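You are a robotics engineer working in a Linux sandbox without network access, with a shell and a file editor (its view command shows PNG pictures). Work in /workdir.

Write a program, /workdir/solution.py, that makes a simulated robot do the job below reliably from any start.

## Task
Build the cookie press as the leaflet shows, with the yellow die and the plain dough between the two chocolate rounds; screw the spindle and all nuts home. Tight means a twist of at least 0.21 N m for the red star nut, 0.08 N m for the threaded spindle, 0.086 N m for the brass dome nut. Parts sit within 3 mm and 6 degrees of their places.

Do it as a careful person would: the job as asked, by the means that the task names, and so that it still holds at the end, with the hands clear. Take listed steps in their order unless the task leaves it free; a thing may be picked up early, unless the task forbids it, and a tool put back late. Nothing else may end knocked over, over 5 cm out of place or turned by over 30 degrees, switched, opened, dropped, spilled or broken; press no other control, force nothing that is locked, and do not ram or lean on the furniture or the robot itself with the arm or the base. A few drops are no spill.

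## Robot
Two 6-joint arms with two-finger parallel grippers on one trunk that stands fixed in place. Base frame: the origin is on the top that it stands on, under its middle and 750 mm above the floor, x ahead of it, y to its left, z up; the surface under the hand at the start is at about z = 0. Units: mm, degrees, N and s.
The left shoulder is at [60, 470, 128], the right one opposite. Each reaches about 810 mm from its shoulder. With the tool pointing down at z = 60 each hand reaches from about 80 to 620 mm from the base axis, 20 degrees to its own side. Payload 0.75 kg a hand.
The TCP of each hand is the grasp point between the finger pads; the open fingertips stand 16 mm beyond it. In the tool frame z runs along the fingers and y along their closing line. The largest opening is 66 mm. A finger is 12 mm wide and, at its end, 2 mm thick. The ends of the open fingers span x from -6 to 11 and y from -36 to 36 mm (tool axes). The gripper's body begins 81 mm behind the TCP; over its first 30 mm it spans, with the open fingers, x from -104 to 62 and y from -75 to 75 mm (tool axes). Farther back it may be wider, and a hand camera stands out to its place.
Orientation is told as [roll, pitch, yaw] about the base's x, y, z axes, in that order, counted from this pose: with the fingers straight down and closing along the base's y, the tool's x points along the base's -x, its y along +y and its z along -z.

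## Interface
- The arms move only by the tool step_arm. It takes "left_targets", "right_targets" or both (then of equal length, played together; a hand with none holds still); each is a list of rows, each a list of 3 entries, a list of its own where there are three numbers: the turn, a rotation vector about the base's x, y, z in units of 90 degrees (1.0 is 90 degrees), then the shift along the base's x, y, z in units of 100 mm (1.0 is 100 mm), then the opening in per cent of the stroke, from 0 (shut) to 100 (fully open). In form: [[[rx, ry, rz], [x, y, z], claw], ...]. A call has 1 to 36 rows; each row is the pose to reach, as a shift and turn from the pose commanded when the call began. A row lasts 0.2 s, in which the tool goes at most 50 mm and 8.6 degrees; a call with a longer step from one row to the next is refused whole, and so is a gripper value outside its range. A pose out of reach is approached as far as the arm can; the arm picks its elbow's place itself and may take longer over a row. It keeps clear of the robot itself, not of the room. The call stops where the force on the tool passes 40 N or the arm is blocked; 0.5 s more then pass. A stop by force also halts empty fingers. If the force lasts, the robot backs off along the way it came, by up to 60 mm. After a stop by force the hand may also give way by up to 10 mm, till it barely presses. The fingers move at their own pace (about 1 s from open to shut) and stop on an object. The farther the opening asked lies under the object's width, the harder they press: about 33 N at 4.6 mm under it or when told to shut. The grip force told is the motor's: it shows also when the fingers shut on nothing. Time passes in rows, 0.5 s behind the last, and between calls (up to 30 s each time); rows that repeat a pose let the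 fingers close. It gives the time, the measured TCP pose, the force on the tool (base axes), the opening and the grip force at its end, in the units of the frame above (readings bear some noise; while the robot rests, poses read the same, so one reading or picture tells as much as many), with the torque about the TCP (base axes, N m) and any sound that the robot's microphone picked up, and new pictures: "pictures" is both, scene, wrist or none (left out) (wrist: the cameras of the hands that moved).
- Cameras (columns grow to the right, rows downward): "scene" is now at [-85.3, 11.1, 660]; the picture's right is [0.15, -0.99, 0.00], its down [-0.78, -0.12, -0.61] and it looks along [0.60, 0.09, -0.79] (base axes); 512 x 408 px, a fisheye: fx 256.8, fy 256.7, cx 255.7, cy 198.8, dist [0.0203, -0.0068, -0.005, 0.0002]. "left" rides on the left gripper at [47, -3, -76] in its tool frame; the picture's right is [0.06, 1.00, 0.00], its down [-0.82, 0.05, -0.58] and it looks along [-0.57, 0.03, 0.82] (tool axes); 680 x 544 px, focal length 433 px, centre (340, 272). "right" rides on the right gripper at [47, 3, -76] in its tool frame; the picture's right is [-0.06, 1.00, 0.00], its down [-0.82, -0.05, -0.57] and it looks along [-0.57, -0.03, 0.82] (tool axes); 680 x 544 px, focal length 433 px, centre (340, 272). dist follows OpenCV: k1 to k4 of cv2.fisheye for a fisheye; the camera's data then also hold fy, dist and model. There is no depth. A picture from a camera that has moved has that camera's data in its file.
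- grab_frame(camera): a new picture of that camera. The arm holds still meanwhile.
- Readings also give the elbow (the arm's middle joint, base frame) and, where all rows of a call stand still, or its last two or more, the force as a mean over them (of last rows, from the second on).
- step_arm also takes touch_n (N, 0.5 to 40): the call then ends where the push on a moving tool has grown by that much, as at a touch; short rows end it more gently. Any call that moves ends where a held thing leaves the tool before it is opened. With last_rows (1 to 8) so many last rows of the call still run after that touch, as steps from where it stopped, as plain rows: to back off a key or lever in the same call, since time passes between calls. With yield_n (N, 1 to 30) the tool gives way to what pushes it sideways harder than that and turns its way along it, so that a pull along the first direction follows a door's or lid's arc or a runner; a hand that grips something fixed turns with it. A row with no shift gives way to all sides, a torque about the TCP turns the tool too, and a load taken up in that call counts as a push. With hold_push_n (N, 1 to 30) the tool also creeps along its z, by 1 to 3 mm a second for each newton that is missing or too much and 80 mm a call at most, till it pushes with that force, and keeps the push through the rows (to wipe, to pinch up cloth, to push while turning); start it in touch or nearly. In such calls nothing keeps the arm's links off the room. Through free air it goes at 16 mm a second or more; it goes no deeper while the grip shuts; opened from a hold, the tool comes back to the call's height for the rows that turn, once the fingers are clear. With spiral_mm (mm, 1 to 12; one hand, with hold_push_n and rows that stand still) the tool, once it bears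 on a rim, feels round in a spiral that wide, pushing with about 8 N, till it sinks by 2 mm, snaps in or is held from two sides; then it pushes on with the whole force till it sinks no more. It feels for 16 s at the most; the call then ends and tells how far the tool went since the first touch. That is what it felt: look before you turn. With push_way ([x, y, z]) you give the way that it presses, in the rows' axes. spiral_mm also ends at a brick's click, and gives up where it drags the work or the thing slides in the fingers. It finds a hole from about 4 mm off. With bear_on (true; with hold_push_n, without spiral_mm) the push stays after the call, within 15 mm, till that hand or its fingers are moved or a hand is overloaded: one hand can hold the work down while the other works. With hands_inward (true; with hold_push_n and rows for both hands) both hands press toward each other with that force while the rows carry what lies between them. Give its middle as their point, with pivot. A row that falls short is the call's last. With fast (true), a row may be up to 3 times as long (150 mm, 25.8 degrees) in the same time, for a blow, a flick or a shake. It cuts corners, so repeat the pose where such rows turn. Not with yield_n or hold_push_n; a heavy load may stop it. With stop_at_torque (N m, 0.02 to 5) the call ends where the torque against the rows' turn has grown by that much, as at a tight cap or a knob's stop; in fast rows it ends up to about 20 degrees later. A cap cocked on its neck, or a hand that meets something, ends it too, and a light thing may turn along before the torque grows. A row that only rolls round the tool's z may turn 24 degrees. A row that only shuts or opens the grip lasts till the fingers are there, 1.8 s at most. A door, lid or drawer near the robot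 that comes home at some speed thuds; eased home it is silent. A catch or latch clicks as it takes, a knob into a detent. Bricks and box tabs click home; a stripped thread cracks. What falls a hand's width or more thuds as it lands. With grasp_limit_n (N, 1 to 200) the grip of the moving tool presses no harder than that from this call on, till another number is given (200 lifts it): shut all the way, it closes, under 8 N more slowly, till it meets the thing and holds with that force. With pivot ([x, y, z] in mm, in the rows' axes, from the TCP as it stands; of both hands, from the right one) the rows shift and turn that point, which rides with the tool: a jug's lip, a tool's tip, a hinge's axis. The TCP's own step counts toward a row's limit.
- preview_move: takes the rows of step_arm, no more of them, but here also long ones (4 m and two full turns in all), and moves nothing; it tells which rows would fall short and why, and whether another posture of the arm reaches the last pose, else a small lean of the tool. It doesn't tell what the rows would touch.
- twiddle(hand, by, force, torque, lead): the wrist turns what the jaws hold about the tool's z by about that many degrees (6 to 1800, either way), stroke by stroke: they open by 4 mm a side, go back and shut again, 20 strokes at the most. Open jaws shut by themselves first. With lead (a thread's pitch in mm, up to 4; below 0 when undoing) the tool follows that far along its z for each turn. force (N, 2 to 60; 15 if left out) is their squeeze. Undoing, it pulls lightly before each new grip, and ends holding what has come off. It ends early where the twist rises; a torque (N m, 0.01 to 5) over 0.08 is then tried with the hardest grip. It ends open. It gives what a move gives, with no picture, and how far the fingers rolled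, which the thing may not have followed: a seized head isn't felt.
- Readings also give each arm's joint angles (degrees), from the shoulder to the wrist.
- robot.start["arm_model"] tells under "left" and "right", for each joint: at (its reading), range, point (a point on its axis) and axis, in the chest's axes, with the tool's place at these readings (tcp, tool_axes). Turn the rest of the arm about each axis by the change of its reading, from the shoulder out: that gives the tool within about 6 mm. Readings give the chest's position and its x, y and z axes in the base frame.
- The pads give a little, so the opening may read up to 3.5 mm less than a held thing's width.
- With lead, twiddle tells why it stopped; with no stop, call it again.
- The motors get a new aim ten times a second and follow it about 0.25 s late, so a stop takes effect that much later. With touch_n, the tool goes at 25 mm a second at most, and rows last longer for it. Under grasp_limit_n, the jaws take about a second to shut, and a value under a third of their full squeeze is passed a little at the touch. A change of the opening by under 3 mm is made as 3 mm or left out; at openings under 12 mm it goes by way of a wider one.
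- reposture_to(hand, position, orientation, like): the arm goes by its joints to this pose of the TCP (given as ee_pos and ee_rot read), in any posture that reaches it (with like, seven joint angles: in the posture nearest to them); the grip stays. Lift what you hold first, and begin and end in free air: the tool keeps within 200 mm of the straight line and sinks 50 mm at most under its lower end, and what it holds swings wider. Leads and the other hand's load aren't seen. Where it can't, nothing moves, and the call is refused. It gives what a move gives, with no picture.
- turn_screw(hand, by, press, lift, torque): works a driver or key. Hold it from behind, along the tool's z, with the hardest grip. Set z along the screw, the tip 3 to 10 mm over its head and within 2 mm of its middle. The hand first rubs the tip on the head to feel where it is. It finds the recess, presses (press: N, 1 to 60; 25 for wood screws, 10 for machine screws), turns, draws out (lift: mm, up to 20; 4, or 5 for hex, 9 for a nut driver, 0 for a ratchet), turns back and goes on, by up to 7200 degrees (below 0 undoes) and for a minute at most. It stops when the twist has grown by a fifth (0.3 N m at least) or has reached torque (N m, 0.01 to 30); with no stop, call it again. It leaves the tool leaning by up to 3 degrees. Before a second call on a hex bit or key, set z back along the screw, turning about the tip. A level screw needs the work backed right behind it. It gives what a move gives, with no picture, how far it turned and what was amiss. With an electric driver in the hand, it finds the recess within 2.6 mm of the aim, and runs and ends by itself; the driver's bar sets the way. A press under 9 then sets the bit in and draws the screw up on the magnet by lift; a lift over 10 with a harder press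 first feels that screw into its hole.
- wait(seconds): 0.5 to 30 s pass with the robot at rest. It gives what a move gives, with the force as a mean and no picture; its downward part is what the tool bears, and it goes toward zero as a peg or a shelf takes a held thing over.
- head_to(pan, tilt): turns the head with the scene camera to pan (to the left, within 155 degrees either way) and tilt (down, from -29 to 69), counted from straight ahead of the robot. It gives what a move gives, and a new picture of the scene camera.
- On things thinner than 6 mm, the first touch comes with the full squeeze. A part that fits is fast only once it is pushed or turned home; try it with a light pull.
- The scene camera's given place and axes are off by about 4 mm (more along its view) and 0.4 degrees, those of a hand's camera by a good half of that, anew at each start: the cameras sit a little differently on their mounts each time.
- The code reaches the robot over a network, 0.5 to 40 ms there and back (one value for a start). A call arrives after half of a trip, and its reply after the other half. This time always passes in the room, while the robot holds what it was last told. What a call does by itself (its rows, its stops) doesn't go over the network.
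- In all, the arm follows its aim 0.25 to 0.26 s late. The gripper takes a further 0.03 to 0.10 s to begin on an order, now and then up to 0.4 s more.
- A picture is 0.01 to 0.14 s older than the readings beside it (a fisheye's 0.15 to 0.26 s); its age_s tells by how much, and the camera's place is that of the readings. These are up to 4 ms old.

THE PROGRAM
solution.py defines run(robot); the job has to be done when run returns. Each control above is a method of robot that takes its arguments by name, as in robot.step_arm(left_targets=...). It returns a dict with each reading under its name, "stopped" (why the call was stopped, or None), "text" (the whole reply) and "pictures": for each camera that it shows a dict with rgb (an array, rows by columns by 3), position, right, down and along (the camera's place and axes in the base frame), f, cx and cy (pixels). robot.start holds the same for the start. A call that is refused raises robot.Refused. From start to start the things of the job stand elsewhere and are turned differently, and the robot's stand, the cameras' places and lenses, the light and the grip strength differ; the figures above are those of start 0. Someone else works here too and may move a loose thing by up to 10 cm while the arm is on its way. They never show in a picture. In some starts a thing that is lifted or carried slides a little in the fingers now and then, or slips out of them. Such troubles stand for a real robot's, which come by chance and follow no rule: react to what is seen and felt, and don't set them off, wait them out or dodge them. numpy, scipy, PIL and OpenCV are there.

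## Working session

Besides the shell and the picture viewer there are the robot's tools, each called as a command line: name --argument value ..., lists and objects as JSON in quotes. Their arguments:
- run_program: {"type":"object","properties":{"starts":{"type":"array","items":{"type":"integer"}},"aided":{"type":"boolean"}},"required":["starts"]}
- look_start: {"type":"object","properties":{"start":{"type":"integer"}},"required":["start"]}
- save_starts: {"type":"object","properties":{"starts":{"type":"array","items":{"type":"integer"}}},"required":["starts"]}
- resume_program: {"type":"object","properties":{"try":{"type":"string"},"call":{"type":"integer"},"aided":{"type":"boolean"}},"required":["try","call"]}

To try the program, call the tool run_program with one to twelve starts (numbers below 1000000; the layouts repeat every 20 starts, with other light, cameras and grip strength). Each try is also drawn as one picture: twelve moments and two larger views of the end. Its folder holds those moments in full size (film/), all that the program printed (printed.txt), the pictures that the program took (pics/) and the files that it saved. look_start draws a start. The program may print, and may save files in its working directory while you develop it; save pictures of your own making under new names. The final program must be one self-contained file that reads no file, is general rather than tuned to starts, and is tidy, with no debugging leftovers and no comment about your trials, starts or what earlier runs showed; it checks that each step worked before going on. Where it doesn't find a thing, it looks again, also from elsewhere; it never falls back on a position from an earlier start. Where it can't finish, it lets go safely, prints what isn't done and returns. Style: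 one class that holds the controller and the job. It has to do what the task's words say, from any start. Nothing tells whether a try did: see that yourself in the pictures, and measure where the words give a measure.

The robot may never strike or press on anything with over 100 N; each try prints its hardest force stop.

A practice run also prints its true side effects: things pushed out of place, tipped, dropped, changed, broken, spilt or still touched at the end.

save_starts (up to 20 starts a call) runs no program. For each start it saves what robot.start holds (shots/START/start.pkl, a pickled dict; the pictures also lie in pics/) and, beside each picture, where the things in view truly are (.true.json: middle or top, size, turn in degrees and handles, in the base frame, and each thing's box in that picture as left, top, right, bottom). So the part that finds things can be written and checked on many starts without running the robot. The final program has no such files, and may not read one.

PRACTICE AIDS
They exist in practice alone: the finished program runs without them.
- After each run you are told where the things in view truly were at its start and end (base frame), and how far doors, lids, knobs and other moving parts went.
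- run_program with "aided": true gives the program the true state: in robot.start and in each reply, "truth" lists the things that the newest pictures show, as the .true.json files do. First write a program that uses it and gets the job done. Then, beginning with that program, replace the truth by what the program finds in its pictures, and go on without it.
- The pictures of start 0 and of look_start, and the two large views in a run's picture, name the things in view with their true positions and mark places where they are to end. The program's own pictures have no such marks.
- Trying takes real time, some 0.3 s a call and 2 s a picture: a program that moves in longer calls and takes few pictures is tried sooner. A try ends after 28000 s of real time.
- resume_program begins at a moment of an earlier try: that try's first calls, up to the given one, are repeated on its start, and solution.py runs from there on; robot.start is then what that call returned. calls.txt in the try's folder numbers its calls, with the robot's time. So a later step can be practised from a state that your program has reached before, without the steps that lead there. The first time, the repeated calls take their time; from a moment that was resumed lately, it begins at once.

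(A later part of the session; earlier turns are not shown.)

```bash
cd /workdir; cat src/00* src/10_geom.py src/15_body.py src/20_parts.py src/25_catalogue.py 2>/dev/null
```

```text
"""Builds the cookie press.

The arms are first calibrated on the leaflet with their hand cameras.  The base
is slid to where both arms reach it.  Then each part is found by its outline,
gripped, measured in the fingers, lined up with its seat by sight, set in by
feel, and looked at again.  Lengths are in mm and angles in degrees; a pose is
a 4 x 4 matrix in the base frame unless its name says otherwise.
"""
from contextlib import suppress
from itertools import combinations, product, takewhile
from types import SimpleNamespace as Record

import cv2
import numpy as np
from scipy import sparse
from scipy.sparse.csgraph import connected_components, dijkstra

# ---------------------------------------------------------------- geometry

X, Y, Z = np.eye(3)
DOWN = np.diag([-1.0, 1.0, -1.0])


def norm(v):
    return np.linalg.norm(v, axis=-1)


def unit(v):
    return v / np.maximum(norm(v), 1e-9)[..., None]


def turn(vector):
    """The rotation matrix of a rotation vector."""
    return cv2.Rodrigues(np.radians(np.asarray(vector, float)))[0]


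def turn_of(matrix):
    """The rotation vector of a rotation matrix or pose."""
    return np.degrees(cv2.Rodrigues(np.ascontiguousarray(matrix[:3, :3]))[0].ravel())


def swing(a, b):
    """The least rotation that takes direction a to direction b."""
    return turn(unit(np.cross(a, b)) * angle(a, b))


def angle(a, b):
    return np.degrees(np.arccos(np.clip(unit(a) @ unit(b), -1, 1)))


def heading(v):
    return np.degrees(np.arctan2(v[1], v[0]))


def wrap(degrees, period=360):
    return (degrees + period / 2) % period - period / 2


def pose(position=(0, 0, 0), rotation=np.eye(3)):
    result = np.eye(4)
    result[:3, :3], result[:3, 3] = rotation, position
    return result


def tool_pose(position, roll=0, pitch=0, yaw=0):
    return pose(position, turn(Z * yaw) @ turn(Y * pitch) @ turn(X * roll) @ DOWN)


def inverse(at):
    return pose(-at[:3, :3].T @ at[:3, 3], at[:3, :3].T)


def carry(at, points):
    return np.asarray(points) @ at[:3, :3].T + at[:3, 3]


def moved(at, shift=(0, 0, 0), rotation=np.eye(3)):
    """A pose shifted, and turned about its own origin, in the outer axes."""
    return pose(at[:3, 3] + shift, rotation @ at[:3, :3])


def offset(at, origin):
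    """The shift and rotation vector that move origin to at."""
    return np.r_[at[:3, 3] - origin[:3, 3], turn_of(at[:3, :3] @ origin[:3, :3].T)]


def stepped(at, step):
    """A pose moved by an offset."""
    return moved(at, step[:3], turn(step[3:]))


def backed(tool, distance):
    return tool @ pose(-Z * distance)


def spun(at, degrees):
    """A pose turned about its own z."""
    return at @ pose(rotation=turn(Z * degrees))


def blend(a, b, share):
    return stepped(a, offset(b, a) * share)


# -------------------------------------------------------------- kinematics

HANDS = ("left", "right")
SIDE = {"left": 1, "right": -1}
SHOULDER = {hand: np.array([60.0, 470.0 * SIDE[hand], 128.0]) for hand in HANDS}
JOINT_AXES = np.array([Z, Y, Y, X, Y, X])
LINKS = np.array([[0, 0, 0], [59.55, 0, 300], [200, 0, 0], [100, 0, 0], [0, 0, 0], [199.7, 0, 0]])
FLANGE = np.array([[0.0, 0, 1], [0, 1, 0], [-1, 0, 0]])
JOINT_LOW = np.array([-150, -60, -56, -168, 14, -168])
JOINT_HIGH = np.array([150, 66, 70, 168, 122, 168])
JOINT_JUMPS = np.array([0.07, 0.09, 0.15, 0, 0, 0])
JOINT_DROOP = np.array([0, 0.16, 0.16, 0.95, 0.65, 0.9])


def chain(hand, joints, shoulder_error=np.zeros(6)):
    """The tool's pose, and a point on and the direction of each joint's axis."""
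    point, rotation, points, axes = SHOULDER[hand] + shoulder_error[:3], turn(shoulder_error[3:]), [], []
    for axis, link, joint in zip(JOINT_AXES, LINKS, joints):
        points.append(point)
        axes.append(rotation @ axis)
        rotation = rotation @ turn(axis * joint)
        point = point + rotation @ link
    return pose(point, rotation @ FLANGE), np.array(points), np.array(axes)


def joints_for(hand, tool):
    """Elbow-up joint angles for a tool pose; a stretched arm if it is too far."""
    wrist = tool[:3, 3] - tool[:3, 2] * LINKS[5, 0] - SHOULDER[hand]
    upper, fore = norm(LINKS[1]), LINKS[2, 0] + LINKS[3, 0]
    crook = np.arctan2(LINKS[1, 0], LINKS[1, 2])
    bend = np.arccos(np.clip((wrist @ wrist - upper ** 2 - fore ** 2) / (2 * upper * fore), -1, 1))
    lean = (np.arctan2(norm(wrist[:2]), wrist[2]) - crook
            - np.arctan2(fore * np.sin(bend), upper + fore * np.cos(bend)))
    arm = [heading(wrist), np.degrees(lean), np.degrees(bend + crook) - 90]
    rest = (turn(Z * arm[0]) @ turn(Y * (arm[1] + arm[2]))).T @ tool[:3, :3] @ FLANGE.T
    return np.r_[arm, np.degrees([np.arctan2(rest[1, 0], -rest[2, 0]), np.arccos(np.clip(rest[0, 0], -1, 1)),
                                  np.arctan2(rest[0, 1], rest[0, 2])])]


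def joint_room(joints):
    """How far the nearest joint is from the end of its usable range."""
    return min((joints - JOINT_LOW).min(), (JOINT_HIGH - joints).min())


def weight_torques(hand, joints):
    """Rough torques (N m) that the arm's own weight puts on its joints."""
    tool, points, axes = chain(hand, joints)
    masses = ((0.8, 0.3 * points[1] + 0.7 * points[2], 2), (0.35, points[2:4].mean(0), 3),
              (0.4, points[3:5].mean(0), 4), (0.75, carry(tool, [-12, 0, -115]), 6))
    torques = np.zeros(6)
    for mass, middle, count in masses:
        lever = middle - points[:count]
        torques[:count] += 0.00981 * mass * (axes[:count, 1] * lever[:, 0] - axes[:count, 0] * lever[:, 1])
    return torques


def friction_play(hand, joints):
    """How far each joint's aim has to lead it before it moves."""
    return [0.24, 0.08, 0.12, 0.08, 0.08, 0.12] + 0.12 * np.abs(weight_torques(hand, joints))


def commanded(hand, joints):
    """The pose to command, friction aside, for the arm to droop to these joint readings."""
    return chain(hand, joints - JOINT_DROOP * weight_torques(hand, joints))[0]


def next_lead(lead, step, play, single):
    """The lead for a step of the joints, be it a single one or a row of a longer move."""
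    if not step.any():
        return np.clip(lead, -play, play)
    if single:
        return np.where(np.abs(step) > 0.03, 0.85 * np.sign(step) * play, np.clip(lead, -0.4 * play, 0.4 * play))
    return np.clip(lead + 12 * step, -0.7 * play, 0.7 * play)


def joint_errors(arm, joints):
    """What the joints truly stand beyond their readings: offsets and sag."""
    return arm.errors[:6] + arm.errors[6:12] * weight_torques(arm.hand, joints)


def true_chain(arm, joints):
    return chain(arm.hand, joints + joint_errors(arm, joints), arm.errors[18:])


def tip_rates(arm, tip):
    """How a point of the tool shifts, and the tool turns, for a degree of each joint."""
    tool, points, axes = true_chain(arm, arm.joints)
    return np.c_[np.radians(np.cross(axes, carry(tool, tip) - points)), axes].T


def readings_for(arm, tool):
    """The joint readings at which the tool truly has this pose."""
    shoulder = pose(SHOULDER[arm.hand])
    joints = joints_for(arm.hand, shoulder @ inverse(stepped(shoulder, arm.errors[18:])) @ tool)
    return joints - joint_errors(arm, joints - joint_errors(arm, joints))


def mount_error(arm):
    return pose(arm.errors[12:15], turn(arm.errors[15:18]))


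# --------------------------------------------------------------- clearance
# The hand and its load are convex bodies in the tool frame; all else is points.

FINGER = np.array([*product((-4, 8), (0, 2), [16]), *product((-29, 30), (4, 26), (-45, -56))], float)
FACES = unit(np.array([*(d for d in product((-1, 0, 1), repeat=3) if any(d)),
                       (61, 0, 22), (-61, 0, 25), (0, 61, 24), (0, -61, 24)], float))
HAND_BOXES = (((-20, 20), (-62, 62), (-77, -55)), ((-19, 19), (-75, 75), (-100, -77)),
              ((-110, -38), (-22, 22), (-137, -98)), ((-40, 14), (-25, 25), (-135, -88)),
              ((14, 62), (-13, 13), (-104, -74)), ((-38, 38), (-20, 20), (-235, -135)),
              ((-24, 24), (-38, 38), (-235, -135)))
FOREARM_RADIUS = 38
JOINT_LEVERS = np.array([8.0, 8.0, 6.0, 3.5, 3.5, 1.8])


def finger_corners(opening, sign):
    return (FINGER + Y * opening / 2) * [1, sign, 1]


def hand_body(opening, load=None):
    """The hand at this opening, with the points of what it holds."""
    bodies = [finger_corners(opening, 1), finger_corners(opening, -1)]
    bodies += [np.array(list(product(*box)), float) for box in HAND_BOXES] + ([] if load is None else [load])
    return Record(limits=np.array([(body @ FACES.T).max(0) for body in bodies], np.float32),
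                  corners=np.vstack(bodies))


def hand_gap(body, tool, points, enough=25.0):
    """The least distance of the points from the hand, counted up to `enough`."""
    local = carry(inverse(tool), points)
    local = local[((local > body.corners.min(0) - enough) & (local < body.corners.max(0) + enough)).all(1)]
    heights = (FACES @ local.T).astype(np.float32)
    return (heights - body.limits[:, :, None]).max(1).min(initial=enough)


def arm_gap(arm, body, joints, points, enough=25.0):
    """The least distance of hand and forearm from the points and the table."""
    tool, knots, _ = true_chain(arm, joints)
    run, local = knots[4] - knots[2], points[points[:, 2] > knots[4, 2] - FOREARM_RADIUS - enough] - knots[2]
    forearm = norm(local - np.outer(np.clip(local @ run / (run @ run), 0, 1), run)).min(initial=1e3)
    return min(hand_gap(body, tool, points, enough), forearm - FOREARM_RADIUS, carry(tool, body.corners)[:, 2].min())


def grid(xs, ys, zs):
    return np.array(list(product(xs, ys, zs)), float)


def robot_points():
    """The mast, which leans back, and the arms' pedestals."""
    mast = grid((-40, 0, 42), (-42, -21, 0, 21, 42), range(0, 76, 15))
    pole = grid((20, 52), (-20, 0, 20), range(75, 520, 18))
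    pole[:, 0] -= pole[:, 2] / 3
    ring = grid(range(-105, 106, 21), range(-105, 106, 21), (10, 45, 80))
    ring = ring[np.abs(norm(ring[:, :2]) - 95) < 14]
    return np.vstack([mast, pole] + [ring + SHOULDER[hand] * [1, 1, 0] for hand in HANDS])


def route(arm, body, goal, points, margin, dice):
    """Joint stations that lead to goal clear of the points (a lazy roadmap), or None."""
    ends = np.array([arm.joints, goal])
    nodes = list(ends)
    shifts = [(share, Z * rise) for share in (0, 1) for rise in (30, 60, 100, 150, 200)]
    shifts += zip(np.clip(dice.uniform(-0.3, 1.3, 150), 0, 1), dice.normal(Z * 70, 70, (150, 3)))
    for share, shift in shifts:
        tool = moved(true_chain(arm, ends[0] + share * (goal - ends[0]))[0], shift)
        nodes.append(np.clip(readings_for(arm, tool), JOINT_LOW, JOINT_HIGH))
    end_gaps = np.array([arm_gap(arm, body, joints, points) for joints in ends])

    def clear(joints):
        needed = (0.8 * end_gaps - 0.5 + 0.008 * margin * norm((joints - ends) * JOINT_LEVERS)).min()
        return arm_gap(arm, body, joints, points) > min(margin, needed)

    nodes = np.array(nodes[:2] + [joints for joints in nodes[2:] if clear(joints)])
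    lengths, checked = norm((nodes[:, None] - nodes) * JOINT_LEVERS) + 40, set()
    for _ in range(600):
        onward = dijkstra(lengths, indices=1, return_predecessors=True)[1]
        if onward[0] < 0:
            break
        way = [0]
        while way[-1] != 1:
            way.append(onward[way[-1]])
        for a, b in zip(way, way[1:]):
            between = np.linspace(nodes[a], nodes[b], int(lengths[a, b] / 7))[1:-1]
            if (a, b) not in checked and not all(map(clear, dice.permutation(between))):
                lengths[a, b] = lengths[b, a] = 0
                break
            checked.add((a, b))
        else:
            return nodes[way[1:]]
    return None


# ------------------------------------------------------------------- parts
# A part's origin is the middle of its underside, and its z is up as fitted.

PROPPED = 25  # about the tilt of a part that lies on the edge of the board or the mat


def solid(outline, bottom, top, x=0.0, holes=(), rounding=(0.8, 0.8), crests=()):
    """An upright cylinder (a radius) or convex prism (corners); holes are (x, y, radius), crests a thread's heights."""
    return Record(outline=outline, bottom=bottom, top=top, centre=np.array([x, 0.0]),
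                  holes=holes, rounding=rounding, crests=crests, round=np.isscalar(outline))


def oblong(length, width):
    return np.array([[1, 1], [-1, 1], [-1, -1], [1, -1]]) * [length / 2, width / 2]


def circle(radius, count, phase=0.0):
    angles = np.radians(phase) + np.arange(count) * 2 * np.pi / count
    return radius * np.c_[np.cos(angles), np.sin(angles)]


def bore(radius):
    return [(0.0, 0.0, radius)]


def at_height(points, z):
    return np.c_[points, np.broadcast_to(z, len(points))]


def sides(corners):
    """The start, run and outward normal of each side of a polygon."""
    run = np.roll(corners, -1, 0) - corners
    return corners, run, unit(run[:, ::-1] * [1, -1])


def edge_table(solids, spacing):
    """Points along all edges: place, the two faces' normals and the edge's rounding."""
    rows = []

    def add(points, first, second, rounding):
        rows.append(np.c_[points, first + 0 * points, second + 0 * points, np.full(len(points), rounding)])

    for s in solids:
        rims = []
        for x, y, radius, outward in ([(*s.centre, s.outline, 1)] if s.round else []) + [(*h, -1) for h in s.holes]:
            ring = circle(1, max(12, int(2 * np.pi * radius / spacing)))
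            rims.append((ring * radius + [x, y], ring * outward))
        if not s.round:
            corners, runs, normals = sides(s.outline)
            heights = np.arange(s.bottom + s.rounding[0] + spacing / 2, s.top - s.rounding[1], spacing)
            for corner, run, normal, before in zip(corners, runs, normals, np.roll(normals, 1, 0)):
                shares = np.linspace(0, 1, int(norm(run) / spacing) + 2)[1:-1, None]
                rims.append((corner + shares * run, normal + 0 * shares))
                add(np.r_[corner, 0] + np.outer(heights, Z), np.r_[normal, 0], np.r_[before, 0], s.rounding[1])
        for points, normals in rims:
            add(at_height(points, s.bottom), at_height(normals, 0), -Z, s.rounding[0])
            add(at_height(points, s.top), at_height(normals, 0), Z, s.rounding[1])
            for z in s.crests:
                add(at_height(points, z), unit(at_height(normals, 0.3)), unit(at_height(normals, -0.3)), 0)
    return np.vstack(rows)


def flank_table(solids, spacing):
    """Points along the axes of all cylinders, with their radii."""
    return np.array([[*s.centre, z, s.outline] for s in solids if s.round
                     for z in np.arange(s.bottom + s.rounding[0] + spacing / 2, s.top - s.rounding[1], spacing)]
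                    ).reshape(-1, 4)


def shape(colour, solids, spacing=3.0, repeat=0, clarity=0.85, tilts=(0, PROPPED, 90, 180), painted=np.inf):
    """A kind of thing.

    repeat is the turn about its z after which it is the same again (0 if it is round), clarity
    the evidence that good pictures give of it, and tilts are those at which it can come to lie.
    It has its colour up to the height `painted`.
    """
    edges, flanks = edge_table(solids, spacing), flank_table(solids, spacing)
    skin = [edges[:, :3]] + [at_height(circle(r, max(6, int(r))) + [x, y], z) for x, y, z, r in flanks[::2]]
    skin = np.vstack(skin)
    return Record(solids=solids, edges=edges, flanks=flanks, skin=skin, height=skin[:, 2].max(),
                  radius=norm(skin[:, :2]).max(), colour=colour, repeat=repeat, clarity=clarity, tilts=tilts,
                  painted=painted)


POST_X, POST_TOP, COLLAR_TOP = 64.0, 202.0, 52.0


def post(x):
    return [solid(9, 14, COLLAR_TOP, x, rounding=(0, 0.6)), solid(5, COLLAR_TOP, 174, x, rounding=(0, 1)),
            solid(4, 174, POST_TOP, x, rounding=(0, 1.5))]


def plate(width, thickness, holes=()):
    return solid(oblong(158, width), 0, thickness, rounding=(0.2, 0.2),
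                 holes=[*holes, (POST_X, 0, 5.8), (-POST_X, 0, 5.8)])


FORMS = {
    "base": shape("teal", [solid(oblong(180, 115), 0, 14, rounding=(2.5, 2.5)), *post(POST_X), *post(-POST_X),
                           solid(33.2, 14, 16.3, holes=bore(31), rounding=(0, 0.8))],
                  repeat=180, tilts=[0], painted=COLLAR_TOP),
    "cradle": shape("teal", [plate(58, 10, bore(23.5))], repeat=180, tilts=[0]),
    "bridge": shape("teal", [plate(32, 14), solid(12.9, 14, 20, holes=bore(7), rounding=(0, 1.2))],
                    repeat=180, tilts=[0]),
    "cup": shape("brass", [solid(22.5, 0, 13, holes=bore(18)), solid(28, 9, 30, holes=bore(23.9), rounding=(1.5, 1.5))]),
    "hand grip": shape("black", [solid(29, 0, 12, holes=bore(23.5), rounding=(2, 2)), solid(11, 0, 12, holes=bore(4.8))],
                       2.5, clarity=0.75),
    "yellow die": shape("yellow", [solid(22.5, 0, 9)]),
    "red die": shape("red", [solid(22.5, 0, 9)]),
    "blue die": shape("blue", [solid(22.5, 0, 9)]),
    "dish": shape("steel", [solid(29, 0, 16, holes=bore(26.7), rounding=(3, 0.8)), solid(26.7, 0, 2.5, rounding=(0, 0))]),
    "chocolate dough": shape("brown", [solid(18, 0, 22, rounding=(2.4, 2.4))]),
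    "plain dough": shape("cream", [solid(18, 0, 22, rounding=(2.4, 2.4))]),
    "star nut": shape("red", [solid(circle(16.3, 6), 3, 17, holes=bore(4.4), rounding=(0.3, 0.3)),
                              solid(9, 0, 3, holes=bore(4.4), rounding=(0.3, 0))], 2, repeat=60),
    "piston": shape("white", [solid(19, 0, 10.5, rounding=(1.3, 1.3)), solid(7, 10.5, 26, rounding=(0, 1.2))], 2.5),
    "dome nut": shape("brass", [solid(12.5, 0, 16, rounding=(0, 0)), solid(11.7, 12, 22, rounding=(0, 6.5))],
                      2, clarity=0.8),
    "spacer": shape("steel", [solid(9, 0, 110, holes=bore(5.7), rounding=(1, 1))], 2.5, clarity=0.8, tilts=[0, 90]),
    "barrel": shape("clear", [solid(22.5, 0, 80, holes=bore(19.8), rounding=(0.3, 0.3))], clarity=0.72, tilts=[0, 90]),
    "holder": shape("wood", [solid(14, 0, 24, holes=bore(7.3), rounding=(0, 1.5))], 2, clarity=0.72, tilts=[0]),
    "spindle": shape("steel", [solid(5.6, 0, 48, rounding=(1.5, 0), crests=np.arange(5.4, 46, 4)),
                               solid(circle(14.6, 8, 22.5), 48, 63, rounding=(0.5, 0.5)),
                               solid(4, 63, 86, rounding=(0, 1))], 2, repeat=45, clarity=0.5, tilts=[80.5, 0]),
}


def grasp(width, floor, force=200, step=15, x=0, peg=0):
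    """How a part is held: its width there, the fingertips' height on it and the squeeze.

    step is the turn between the ways to hold it, x is the place along it,
    and peg is the height of the peg that it is kept on.
    """
    return Record(width=width, floor=floor, force=force, soft=force < 7, step=step, x=x, peg=peg)


GRASPS = {
    "base": grasp(18, 37), "dish": grasp(58, 8), "cradle": grasp(58, 1.8, step=180, x=8),
    "yellow die": grasp(45, 4.8), "cup": grasp(56, 15), "barrel": grasp(45, 55, force=15),
    "chocolate dough": grasp(36, 11, force=3.5), "plain dough": grasp(36, 11, force=3.5),
    "piston": grasp(14, 13), "spacer": grasp(18, 88, peg=35), "bridge": grasp(32, 2.5, step=180), "star nut": grasp(28, 5, step=60),
    "spindle": grasp(27, 49, step=45), "hand grip": grasp(58, 2), "dome nut": grasp(25, 3)}


def seating(part, onto, height, entry, x=0.0, fall=0.0, bite=3.5, play=6.0, thread=None):
    """A part's place on another.

    It enters `entry` above that place, has to be felt going in by `bite`, and is let go `fall`
    above its place, where the hand can go no deeper.  Seen within `play` of its axis, it is
    in its guide.  thread is a screw's pitch and the twist that is tight.
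    """
    return Record(part=part, onto=onto, place=pose((x, 0, height)), entry=entry, fall=fall, bite=bite, play=play,
                  thread=thread)


LEAFLET = (
    seating("dish", "base", 14, 2.5, bite=-2, play=3.2), seating("cradle", "base", COLLAR_TOP, 150, fall=39),
    seating("yellow die", "cup", 13, 17, fall=13, bite=1.9), seating("cup", "cradle", 0, 10), seating("barrel", "cup", 22, 8),
    seating("chocolate dough 1", "barrel", 0, 80, fall=74), seating("plain dough", "barrel", 22, 58, fall=52),
    seating("chocolate dough 2", "barrel", 44, 36, fall=30), seating("piston", "barrel", 66, 14, fall=2),
    seating("spacer 1", "base", 62, 140, POST_X), seating("spacer 2", "base", 62, 140, -POST_X),
    seating("bridge", "base", 172, 30),
    seating("star nut 1", "base", 186, 16, POST_X, thread=(1.25, 0.21)),
    seating("star nut 2", "base", 186, 16, -POST_X, thread=(1.25, 0.21)),
    seating("spindle", "bridge", -4.5, 24.5, thread=(4, 0.08)), seating("hand grip", "spindle", 63, 23),
    seating("dome nut", "spindle", 75.5, 11, bite=1, thread=(1.25, 0.086)))
FOOTING = seating("base", None, 0, 0)
STAND = seating("spindle", "holder", 0, 24)


def grip_pose(hold, pitch, pad=3.0):
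    """The tool's pose in the frame of the part that it grips; pad is the part's place across the fingers."""
    lean = np.radians(abs(pitch))
    depth = 3 + 8 * np.sin(lean) ** 2
    height = hold.floor + depth * np.cos(lean) + 6 * np.sin(lean)
    return tool_pose((hold.x, 0, height), pitch=pitch) @ pose((-pad, 0, depth - 16))
```

```bash
cd /workdir; cat src/30_vision.py src/35_search.py
```

```text
# ------------------------------------------------------------------ vision

# Ranges of hue (degrees), saturation and value (per cent).
COLOURS = {"teal": ((160, 202), (18, 100), (10, 120)), "red": ((-15, 16), (42, 100), (15, 120)),
           "blue": ((202, 245), (35, 100), (15, 120)), "yellow": ((36, 60), (45, 100), (35, 120)),
           "brass": ((32, 68), (40, 100), (12, 120)), "cream": ((35, 62), (20, 50), (36, 120)),
           "brown": ((5, 40), (26, 70), (5, 48)), "wood": ((20, 40), (28, 68), (25, 120)),
           "white": ((-60, 300), (0, 17), (45, 120)), "black": ((-60, 300), (0, 32), (0, 44)),
           "steel": ((-60, 300), (0, 55), (22, 120)), "clear": ((-60, 300), (0, 100), (0, 120)),
           "board or mat": ((15, 170), (14, 100), (12, 120)), "cloth": ((35, 170), (56, 100), (10, 120))}


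def project(view, points):
    local = (points - view.camera[:3, 3]) @ view.camera[:3, :3]
    return local[..., :2] / np.maximum(local[..., 2:], 1.0) * view.focal + view.centre


def rays(view, pixels):
    return at_height((pixels - view.centre) / view.focal, 1) @ view.camera[:3, :3].T


def sample(image, pixels):
    """Bilinear values at a two-dimensional array of pixels; zero outside."""
    return cv2.remap(image, pixels.astype(np.float32), None, cv2.INTER_LINEAR)


def pixels_of(image, pixels):
    return image[tuple(pixels.round().astype(int).T[::-1])]


def hidden(solids, eye, points):
    """Which points are behind the solids, as seen from eye (all in the solids' frame)."""
    ray = eye - points
    length = norm(ray)
    ray = ray / length[:, None] + 1e-9
    flat = (ray[:, :2] ** 2).sum(1)

    def through(centre, radius):
        start = points[:, :2] - centre
        middle = -(start * ray[:, :2]).sum(1) / flat
        half = np.sqrt(np.maximum(middle ** 2 - ((start ** 2).sum(1) - radius ** 2) / flat, 0))
        return middle - half, middle + half

    result = np.zeros(len(points), bool)
    for s in solids:
        if s.round:
            enter, leave = through(s.centre, s.outline)
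        else:
            corners, _, normals = sides(s.outline)
            rate = ray[:, :2] @ normals.T
            cross = ((corners * normals).sum(1) - points[:, :2] @ normals.T) / rate
            enter, leave = np.where(rate < 0, cross, -1e9).max(1), np.where(rate > 0, cross, 1e9).min(1)
        low, high = (s.bottom - points[:, 2]) / ray[:, 2], (s.top - points[:, 2]) / ray[:, 2]
        enter = np.maximum(np.maximum(enter, np.minimum(low, high)), 1.0 + max(s.rounding))
        leave = np.minimum(np.minimum(leave, np.maximum(low, high)), length)
        inside = leave > enter
        for x, y, radius in s.holes:
            first, last = through([x, y], radius + 0.3)
            inside &= (first > enter) | (last < leave)
        result |= inside
    return result


def contour(form, eye):
    """Points, tangents and outward directions of the edges that face eye, and which are outline."""
    place, first, second, rounding = np.split(form.edges, [3, 6, 9], 1)
    sight = eye - place
    facing = ((first * sight).sum(1) > 0).astype(int) + ((second * sight).sum(1) > 0)
    place, first, second, rounding, sight, outline = (
        a[facing > 0] for a in (place, first, second, rounding, sight, facing == 1))
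    tangent, between = unit(np.cross(first, second)), first + second
    outward = unit(np.cross(tangent, sight))
    outward *= np.sign((outward * between).sum(1))[:, None]
    core = place - rounding * between / (1 + (first * second).sum(1))[:, None]
    points = core + rounding * np.where(outline[:, None], outward, unit(between))
    parts = [(points, tangent, outward, outline)]
    flanks = form.flanks[norm(eye[:2] - form.flanks[:, :2]) > form.flanks[:, 3] + 1]
    sight = eye[:2] - flanks[:, :2]
    for sign in (1, -1):
        bearing = np.arctan2(sight[:, 1], sight[:, 0]) + sign * np.arccos(flanks[:, 3] / norm(sight))
        outward = at_height(np.c_[np.cos(bearing), np.sin(bearing)], 0)
        parts.append((flanks[:, :3] + flanks[:, 3:] * outward, Z + 0 * outward, outward, np.ones(len(flanks), bool)))
    return [np.concatenate(column) for column in zip(*parts)]


def uncovered(eye, points, others, through="clear"):
    """Which points no other thing hides from eye, bar those of the colour that it sees through."""
    seen = np.ones(len(points), bool)
    middle = points.mean(0)
    spread = norm(points - middle).max()
    for form, at in others:
        gap = norm(np.cross(middle_of(form, at) - eye, unit(middle - eye)))
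        if form.colour != through and gap < spread + np.hypot(form.radius, form.height / 2):
            back = inverse(at)
            seen &= ~hidden(form.solids, carry(back, eye), carry(back, points))
    return seen


def in_sight(view, points, others):
    """Which points lie in the picture, clear of the fingers and of other things."""
    return (sample(view.free, project(view, points)[None])[0] > 0) & uncovered(view.camera[:3, 3], points, others)


def visible_edges(view, form, at, others=()):
    eye = carry(inverse(at), view.camera[:3, 3])
    points, tangent, outward, outline = contour(form, eye)
    if form.colour != "clear":
        bare = ~hidden(form.solids, eye, points)
        points, tangent, outward, outline = points[bare], tangent[bare], outward[bare], outline[bare]
    seen = in_sight(view, carry(at, points), others)
    pixels, ahead, aside = (project(view, carry(at, p[seen])) for p in (points, points + tangent, points + outward))
    normal = unit(ahead - pixels)[:, ::-1] * [1, -1]
    normal *= np.where(((aside - pixels) * normal).sum(1) < 0, -1, 1)[:, None]
    return Record(points=carry(at, points[seen]), pixels=pixels, normal=normal, outline=outline[seen],
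                  weight=norm(ahead - pixels) / np.maximum(norm(aside - pixels), 1e-6), share=seen.mean())


def edge_profiles(view, edges, reach, clear):
    """Edge strength (0 to 1) across each edge point, at half-pixel steps within reach."""
    steps = np.arange(-reach - 3, reach + 3.1, 0.5)
    across = edges.pixels[:, None] + edges.normal[:, None] * steps[:, None]
    along = edges.normal[:, None, ::-1] * [1, -1]
    values = np.mean([sample(view.lab, across + along * k) for k in ((-4, -2, 0, 2, 4) if clear else (-1.5, 0, 1.5))], 0)
    sharp = values[:, 8:-4] - values[:, 4:-8] - 0.2 * (values[:, 12:] - values[:, :-12])
    strength = norm(sharp) / 100
    return steps[6:-6], strength / (strength + (2.0 if clear else 5.0))


def covariance(slack, axes=np.eye(3)):
    """The covariance of an offset with these standard deviations along and about the axes."""
    both = np.kron(np.eye(2), axes[:3, :3])
    return slack if np.ndim(slack) == 2 else both @ np.diag(np.square(slack)) @ both.T


def fit(views, form, at, prior, slack, others=(), reaches=(7, 4, 3, 2, 2)):
    """The pose near `at` whose edges lie on those in the pictures.

    slack tells how far the pose may stray from prior: a standard deviation for
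    each part of offset(), or their covariance.
    """
    stiffness = np.linalg.inv(covariance(slack))
    for reach in reaches:
        matrix, pull = stiffness.copy(), -stiffness @ offset(at, prior)
        for view in views:
            edges = visible_edges(view, form, at, others)
            if len(edges.points) < 6:
                continue
            steps, strength = edge_profiles(view, edges, reach + 1, form.colour == "clear")
            before, here, after = strength[:, :-2], strength[:, 1:-1], strength[:, 2:]
            merit = here ** 2 * ((here >= before) & (here >= after)) * np.exp(-(steps[1:-1] / reach) ** 2)
            pick = np.arange(len(merit)), merit.argmax(1)
            curve = np.minimum((before + after - 2 * here)[pick], -1e-6)
            miss = steps[1:-1][pick[1]] + 0.25 * (before - after)[pick] / curve
            local = carry(inverse(view.camera), edges.points)
            rate = np.c_[edges.normal, -(edges.normal * local[:, :2]).sum(1) / local[:, 2]]
            rate = rate * view.focal / local[:, 2:] @ view.camera[:3, :3].T
            rate = np.c_[rate, np.radians(np.cross(edges.points - at[:3, 3], rate))]
            weight = merit[pick] * edges.weight * np.where(edges.outline, 1.0, 0.4) / (0.8 * reach) ** 2
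            matrix += rate.T @ (rate * weight[:, None])
            pull += rate.T @ (miss * weight)
        at = stepped(at, np.linalg.solve(matrix, pull))
    return at


def evidence(views, form, at, others=()):
    """How well (0 to 1) the pictures show this form's edges and colour at this pose."""
    found, expected, tinted, rim = 0.0, 15.0, 2.0, 4.0
    for view in views:
        edges = visible_edges(view, form, at, others)
        if len(edges.points) < 6:
            continue
        steps, strength = edge_profiles(view, edges, 1.5, form.colour == "clear")
        grain = pixels_of(view.grain, edges.pixels + edges.normal * steps[strength.argmax(1), None]) / 100
        doubled = (edges.normal @ [1, 1j]) ** 2
        aligned = np.clip((grain[:, 0] * doubled.real + grain[:, 1] * doubled.imag - 0.4) / 0.4, 0, 1)
        weight = edges.weight * np.where(edges.outline, 1.0, 0.5)
        found += weight @ (aligned * np.minimum(strength.max(1) / 0.6, 1))
        expected += weight.sum()
        bare = edges.outline & uncovered(view.camera[:3, 3], edges.points, others, None)
        bare &= carry(inverse(at), edges.points)[:, 2] < form.painted
        inside = (edges.pixels - 2.5 * edges.normal)[bare]
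        tinted += has_colour(pixels_of(view.hsv, inside), form.colour).sum()
        rim += len(inside)
    return found / expected * min(1, tinted / rim / 0.45)


def has_colour(hsv, colour):
    low, high = ((np.transpose(COLOURS[colour]) + [60, 0, 0]) // [2, 1, 1]).astype(np.uint8)
    return ((hsv >= low) & (hsv <= high)).all(-1)


def orient(view):
    """Gives a view its true camera pose and the mask of what the fingers leave free."""
    view.tool = true_chain(view.arm, view.joints)[0]
    view.camera = view.tool @ mount_error(view.arm) @ view.mount
    free = np.ones(view.rgb.shape[:2], np.uint8)
    for sign in (1, -1):
        corners = project(view, carry(view.tool, finger_corners(view.width, sign)))
        cv2.fillConvexPoly(free, cv2.convexHull(corners.astype(np.int32)), 0)
    view.free = cv2.erode(free, np.ones((13, 13)), borderValue=0)
    return view


def develop(view):
    """Turns a view's picture into its colours, the grain of its edges and their strength by direction."""
    rgb, view.rgb = (view.rgb / (255 * view.arm.cast)).astype(np.float32), None
    lab = cv2.cvtColor(rgb, cv2.COLOR_RGB2Lab)
    hsv = cv2.cvtColor(cv2.GaussianBlur(rgb, (0, 0), 0.8), cv2.COLOR_RGB2HSV)
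    smooth = cv2.GaussianBlur(lab, (0, 0), 0.8)
    slope = cv2.Scharr(smooth, -1, 1, 0, scale=1 / 16) + 1j * cv2.Scharr(smooth, -1, 0, 1, scale=1 / 16)
    doubled = (slope ** 2).sum(2)
    tensor = cv2.GaussianBlur(np.dstack([doubled.real, doubled.imag, np.abs(doubled)]), (0, 0), 1.0)
    grain, contrast = tensor[..., :2] / (tensor[..., 2:] + 1e-6), tensor[::2, ::2, 2:]
    ridges = np.clip((grain[::2, ::2] @ circle(1, 8).T - 0.3) / 0.5, 0, 1) * contrast / (contrast + 9)
    view.hsv = np.dstack([(hsv[..., 0] + 60) % 360 / 2, 100 * hsv[..., 1:]]).astype(np.uint8)
    view.lab, view.grain = (100 * lab).astype(np.int16), (100 * grain).astype(np.int8)
    view.ridges = (255 * ridges).astype(np.uint8)
    return view


def hide(view, form, at):
    """Masks out of a view what a thing covers."""
    if form.colour != "clear":
        pixels = grid(range(0, view.free.shape[0], 4), range(0, view.free.shape[1], 4), [0])[:, 1::-1]
        eye, back = view.camera[:3, 3], inverse(at)
        covered = hidden(form.solids, carry(back, eye), carry(back, eye + 500 * rays(view, pixels)))
        bare = np.ones_like(view.free)
        bare[::4, ::4] = ~covered.reshape(bare[::4, ::4].shape)
        view.free = view.free * cv2.erode(bare, np.ones((13, 13)))


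def colour_cast(views):
    """A camera's tint, given that most of the room is grey or white."""
    pixels = np.vstack([view.rgb[::8, ::8][view.free[::8, ::8] > 0] for view in views]).astype(float)
    pixels = pixels[(pixels.min(1) > 40) & (pixels.max(1) < 250)]
    return np.median(pixels / pixels.mean(1)[:, None], 0)


# ------------------------------------------------------------------ search

SUPPORTS = (0.0, 10.0)
TILE = 48
TILE_OFFSETS = grid(range(-26, 27, 2), range(-26, 27, 2), (-5, 0, 5))


def middle_of(form, at):
    return carry(at, Z * form.height / 2)


def lowest(form, at):
    return carry(at, form.skin)[:, 2].min()


def overlaps(form, at, others):
    """Whether a thing at this pose would reach into another."""
    core = carry(at, np.vstack([form.skin[::5] * 0.8 + Z * form.height * 0.1, Z * form.height / 2]))
    for other, place in others:
        if norm(middle_of(other, place) - core[-1]) < 9:
            return True
        local = carry(inverse(place), core)
        for s in other.solids:
            flat = local[(local[:, 2] > s.bottom + 1) & (local[:, 2] < s.top - 1), :2] - s.centre
            if s.round:
                inside = norm(flat) < s.outline - 1
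            else:
                corners, _, normals = sides(s.outline)
                inside = (flat @ normals.T < (corners * normals).sum(1) - 1).all(1)
            for x, y, radius in s.holes:
                inside &= norm(flat - [x, y]) > radius + 1
            if inside.any():
                return True
    return False


def best_views(views, form, at, count):
    """The views that show most of a thing from nearest."""
    points = carry(at, form.skin[::max(1, len(form.skin) // 40)])
    shares = np.array([sample(view.free, project(view, points)[None]).mean() for view in views])
    worth = shares ** 2 / [max(norm(view.camera[:3, 3] - points.mean(0)), 150) for view in views]
    return [views[index] for index in np.argsort(-worth)[:count] if shares[index] > 0.35]


def resting_turns(form, tilt):
    """Rotations, spaced finely enough for matching, of a thing that lies at this tilt."""
    def spaced(span, lever):
        return np.linspace(0, span, max(1, int(np.ceil(span * lever / 400))), endpoint=False)

    lever = np.hypot(form.height / 2, form.radius / 2) * abs(np.sin(np.radians(tilt))) * 1.1
    spins = [0] if 45 < tilt < 135 else spaced(form.repeat, form.radius)
    return [turn(Z * way) @ turn(Y * tilt) @ turn(Z * spin) for way in spaced(360, lever) for spin in spins]


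def matches(views, form, tiles, rotations):
    """For each tile and rotation, the best place for the form's outline, best first."""
    windows, hits = {}, []
    for view in views:
        tint = cv2.dilate(has_colour(view.hsv[::2, ::2], form.colour).astype(np.uint8), np.ones((5, 5)))
        ridges = cv2.blur(cv2.dilate(view.ridges * tint[..., None], np.ones((3, 3))), (3, 3))
        windows[id(view)] = np.pad(ridges.transpose(2, 0, 1), ((0, 0), (60, 60), (60, 60))), tint
    for tile in tiles:
        chosen = best_views(views, form, pose(tile), 3)
        patch = tile + TILE_OFFSETS[::7] * max(1, form.radius / 30) + Z * min(form.height / 2, 12)
        tinted = [sample(windows[id(view)][1], project(view, patch)[None] / 2).mean() for view in chosen]
        if len(chosen) < min(2, len(views)) or np.mean(tinted) < 0.06:
            continue
        for rotation in rotations:
            at = pose(tile - rotation @ Z * form.height / 2, rotation)
            at = moved(at, Z * (5 - lowest(form, at)))
            total, count = 0.0, 20
            for view in chosen:
                edges = visible_edges(view, form, at)
                use = np.flatnonzero(edges.weight > 0.3)
                use = use[::1 + len(use) // 110]
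                if len(use) < 6:
                    continue
                anchor = np.median(edges.points, 0)
                shifts = (project(view, anchor + TILE_OFFSETS) - project(view, anchor)) / 2
                half = int(min(np.abs(shifts).max() + 1, 60))
                column, row = (edges.pixels[use] / 2).round().astype(int).T + 60 - half
                way = np.round(np.arctan2(*edges.normal[use].T[::-1]) * 8 / np.pi).astype(int) % 8
                stack = np.lib.stride_tricks.sliding_window_view(windows[id(view)][0], (2 * half + 1,) * 2, (1, 2))
                total += sample(stack[way, row, column].sum(0, np.uint16), shifts[None] + half)[0] / 255
                count += len(use)
            if count > 20:
                hits.append((total.max() / count, moved(at, TILE_OFFSETS[total.argmax()])))
    return sorted(hits, key=lambda hit: -hit[0])


def at_rest(views, form, at, others):
    """The evidence for and the pose of a loose thing that lies near `at`; it is level unless seen to lean."""
    views = best_views(views, form, at, 5)
    leaning = fit(views, form, at, at, [5, 5, 3, 8, 8, 8], others)
    axis = leaning[:3, 2]
    tilt = min(set(form.tilts) - {PROPPED}, key=lambda tilt: abs(tilt - angle(axis, Z)))
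    level_axis = turn(Z * heading(axis)) @ turn(Y * tilt) @ Z
    middle = pose(Z * form.height / 2)
    level = moved(leaning @ middle, rotation=swing(axis, level_axis)) @ inverse(middle)
    level = moved(level, Z * min(np.subtract(SUPPORTS, lowest(form, level)), key=abs))
    level = fit(views, form, level, level, [5, 5, 0.7, 0.05, 0.05, 8], others)
    scores = evidence(views, form, level, others), evidence(views, form, leaning, others)
    return (scores[1], leaning) if scores[1] > scores[0] + 0.05 else (scores[0], level)


def candidates(views, form, tiles, tilt, others, count=6):
    """Evidence and pose of the likeliest places of a form on these tiles."""
    picked = []
    for _, at in matches(views, form, tiles, resting_turns(form, tilt)):
        near = sum(norm(middle_of(form, at) - middle_of(form, place)) < 12 for place in picked)
        if len(picked) < count and near < 2 and not overlaps(form, at, others):
            picked.append(at)
    found = [at_rest(views, form, at, others) for at in picked]
    return sorted((hit for hit in found if not overlaps(form, hit[1], others)), key=lambda hit: -hit[0])


def polish(views, form, at, near, far, others, dice, tries=16):
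    """The evidence for and the pose of a thing expected at `at`.

    It is fitted within the slack `near`; fits from random starts within `far`
    take its place only if they are clearly better.
    """
    best = fit(views, form, at, at, near, others)
    score = evidence(views, form, best, others)
    bar = score + 0.07
    for step in dice.multivariate_normal(np.zeros(6), covariance(far), tries):
        start = stepped(at, step)
        place = fit(views, form, start, start, far, others, reaches=(16, 10, 6, 4, 3, 2, 2))
        found = evidence(views, form, place, others)
        if found > bar:
            best, score, bar = place, found, found
    return score, best


def leaflet_points(spots, dice):
    """Points all over the leaflet, which is the plane that holds most of the spots."""
    spots = spots[(spots[:, 2] > 30) & (spots[:, 0] < 720)]
    trios = spots[dice.integers(len(spots), size=(100, 3))]
    normals = unit(np.cross(trios[:, 1] - trios[:, 0], trios[:, 2] - trios[:, 0]) + 1e-6)
    close = np.abs(spots @ normals.T - (trios[:, 0] * normals).sum(1)) < 4
    spots = spots[close[:, close.sum(0).argmax()]]
    plane = np.linalg.lstsq(at_height(spots[:, 1:], 1), spots[:, 0], rcond=None)[0]
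    points = grid([0], np.arange(spots[:, 1].min() - 30, spots[:, 1].max() + 40, 12), range(0, 310, 12))
    points[:, 0] = at_height(points[:, 1:], 1) @ plane
    return points


def coloured_points(views, colour, height):
    """The points at this height that have this colour in nearly all views."""
    points = grid(range(150, 620, 7), range(-640, 760, 7), [height])
    votes = np.zeros((2, len(points)))
    for view in views:
        mask = np.dstack([view.free, view.free * has_colour(view.hsv, colour)])
        votes += sample(mask, project(view, points)[None])[0].T
    return points[(votes[0] > 1) & (votes[1] > 0.8 * votes[0])]
```

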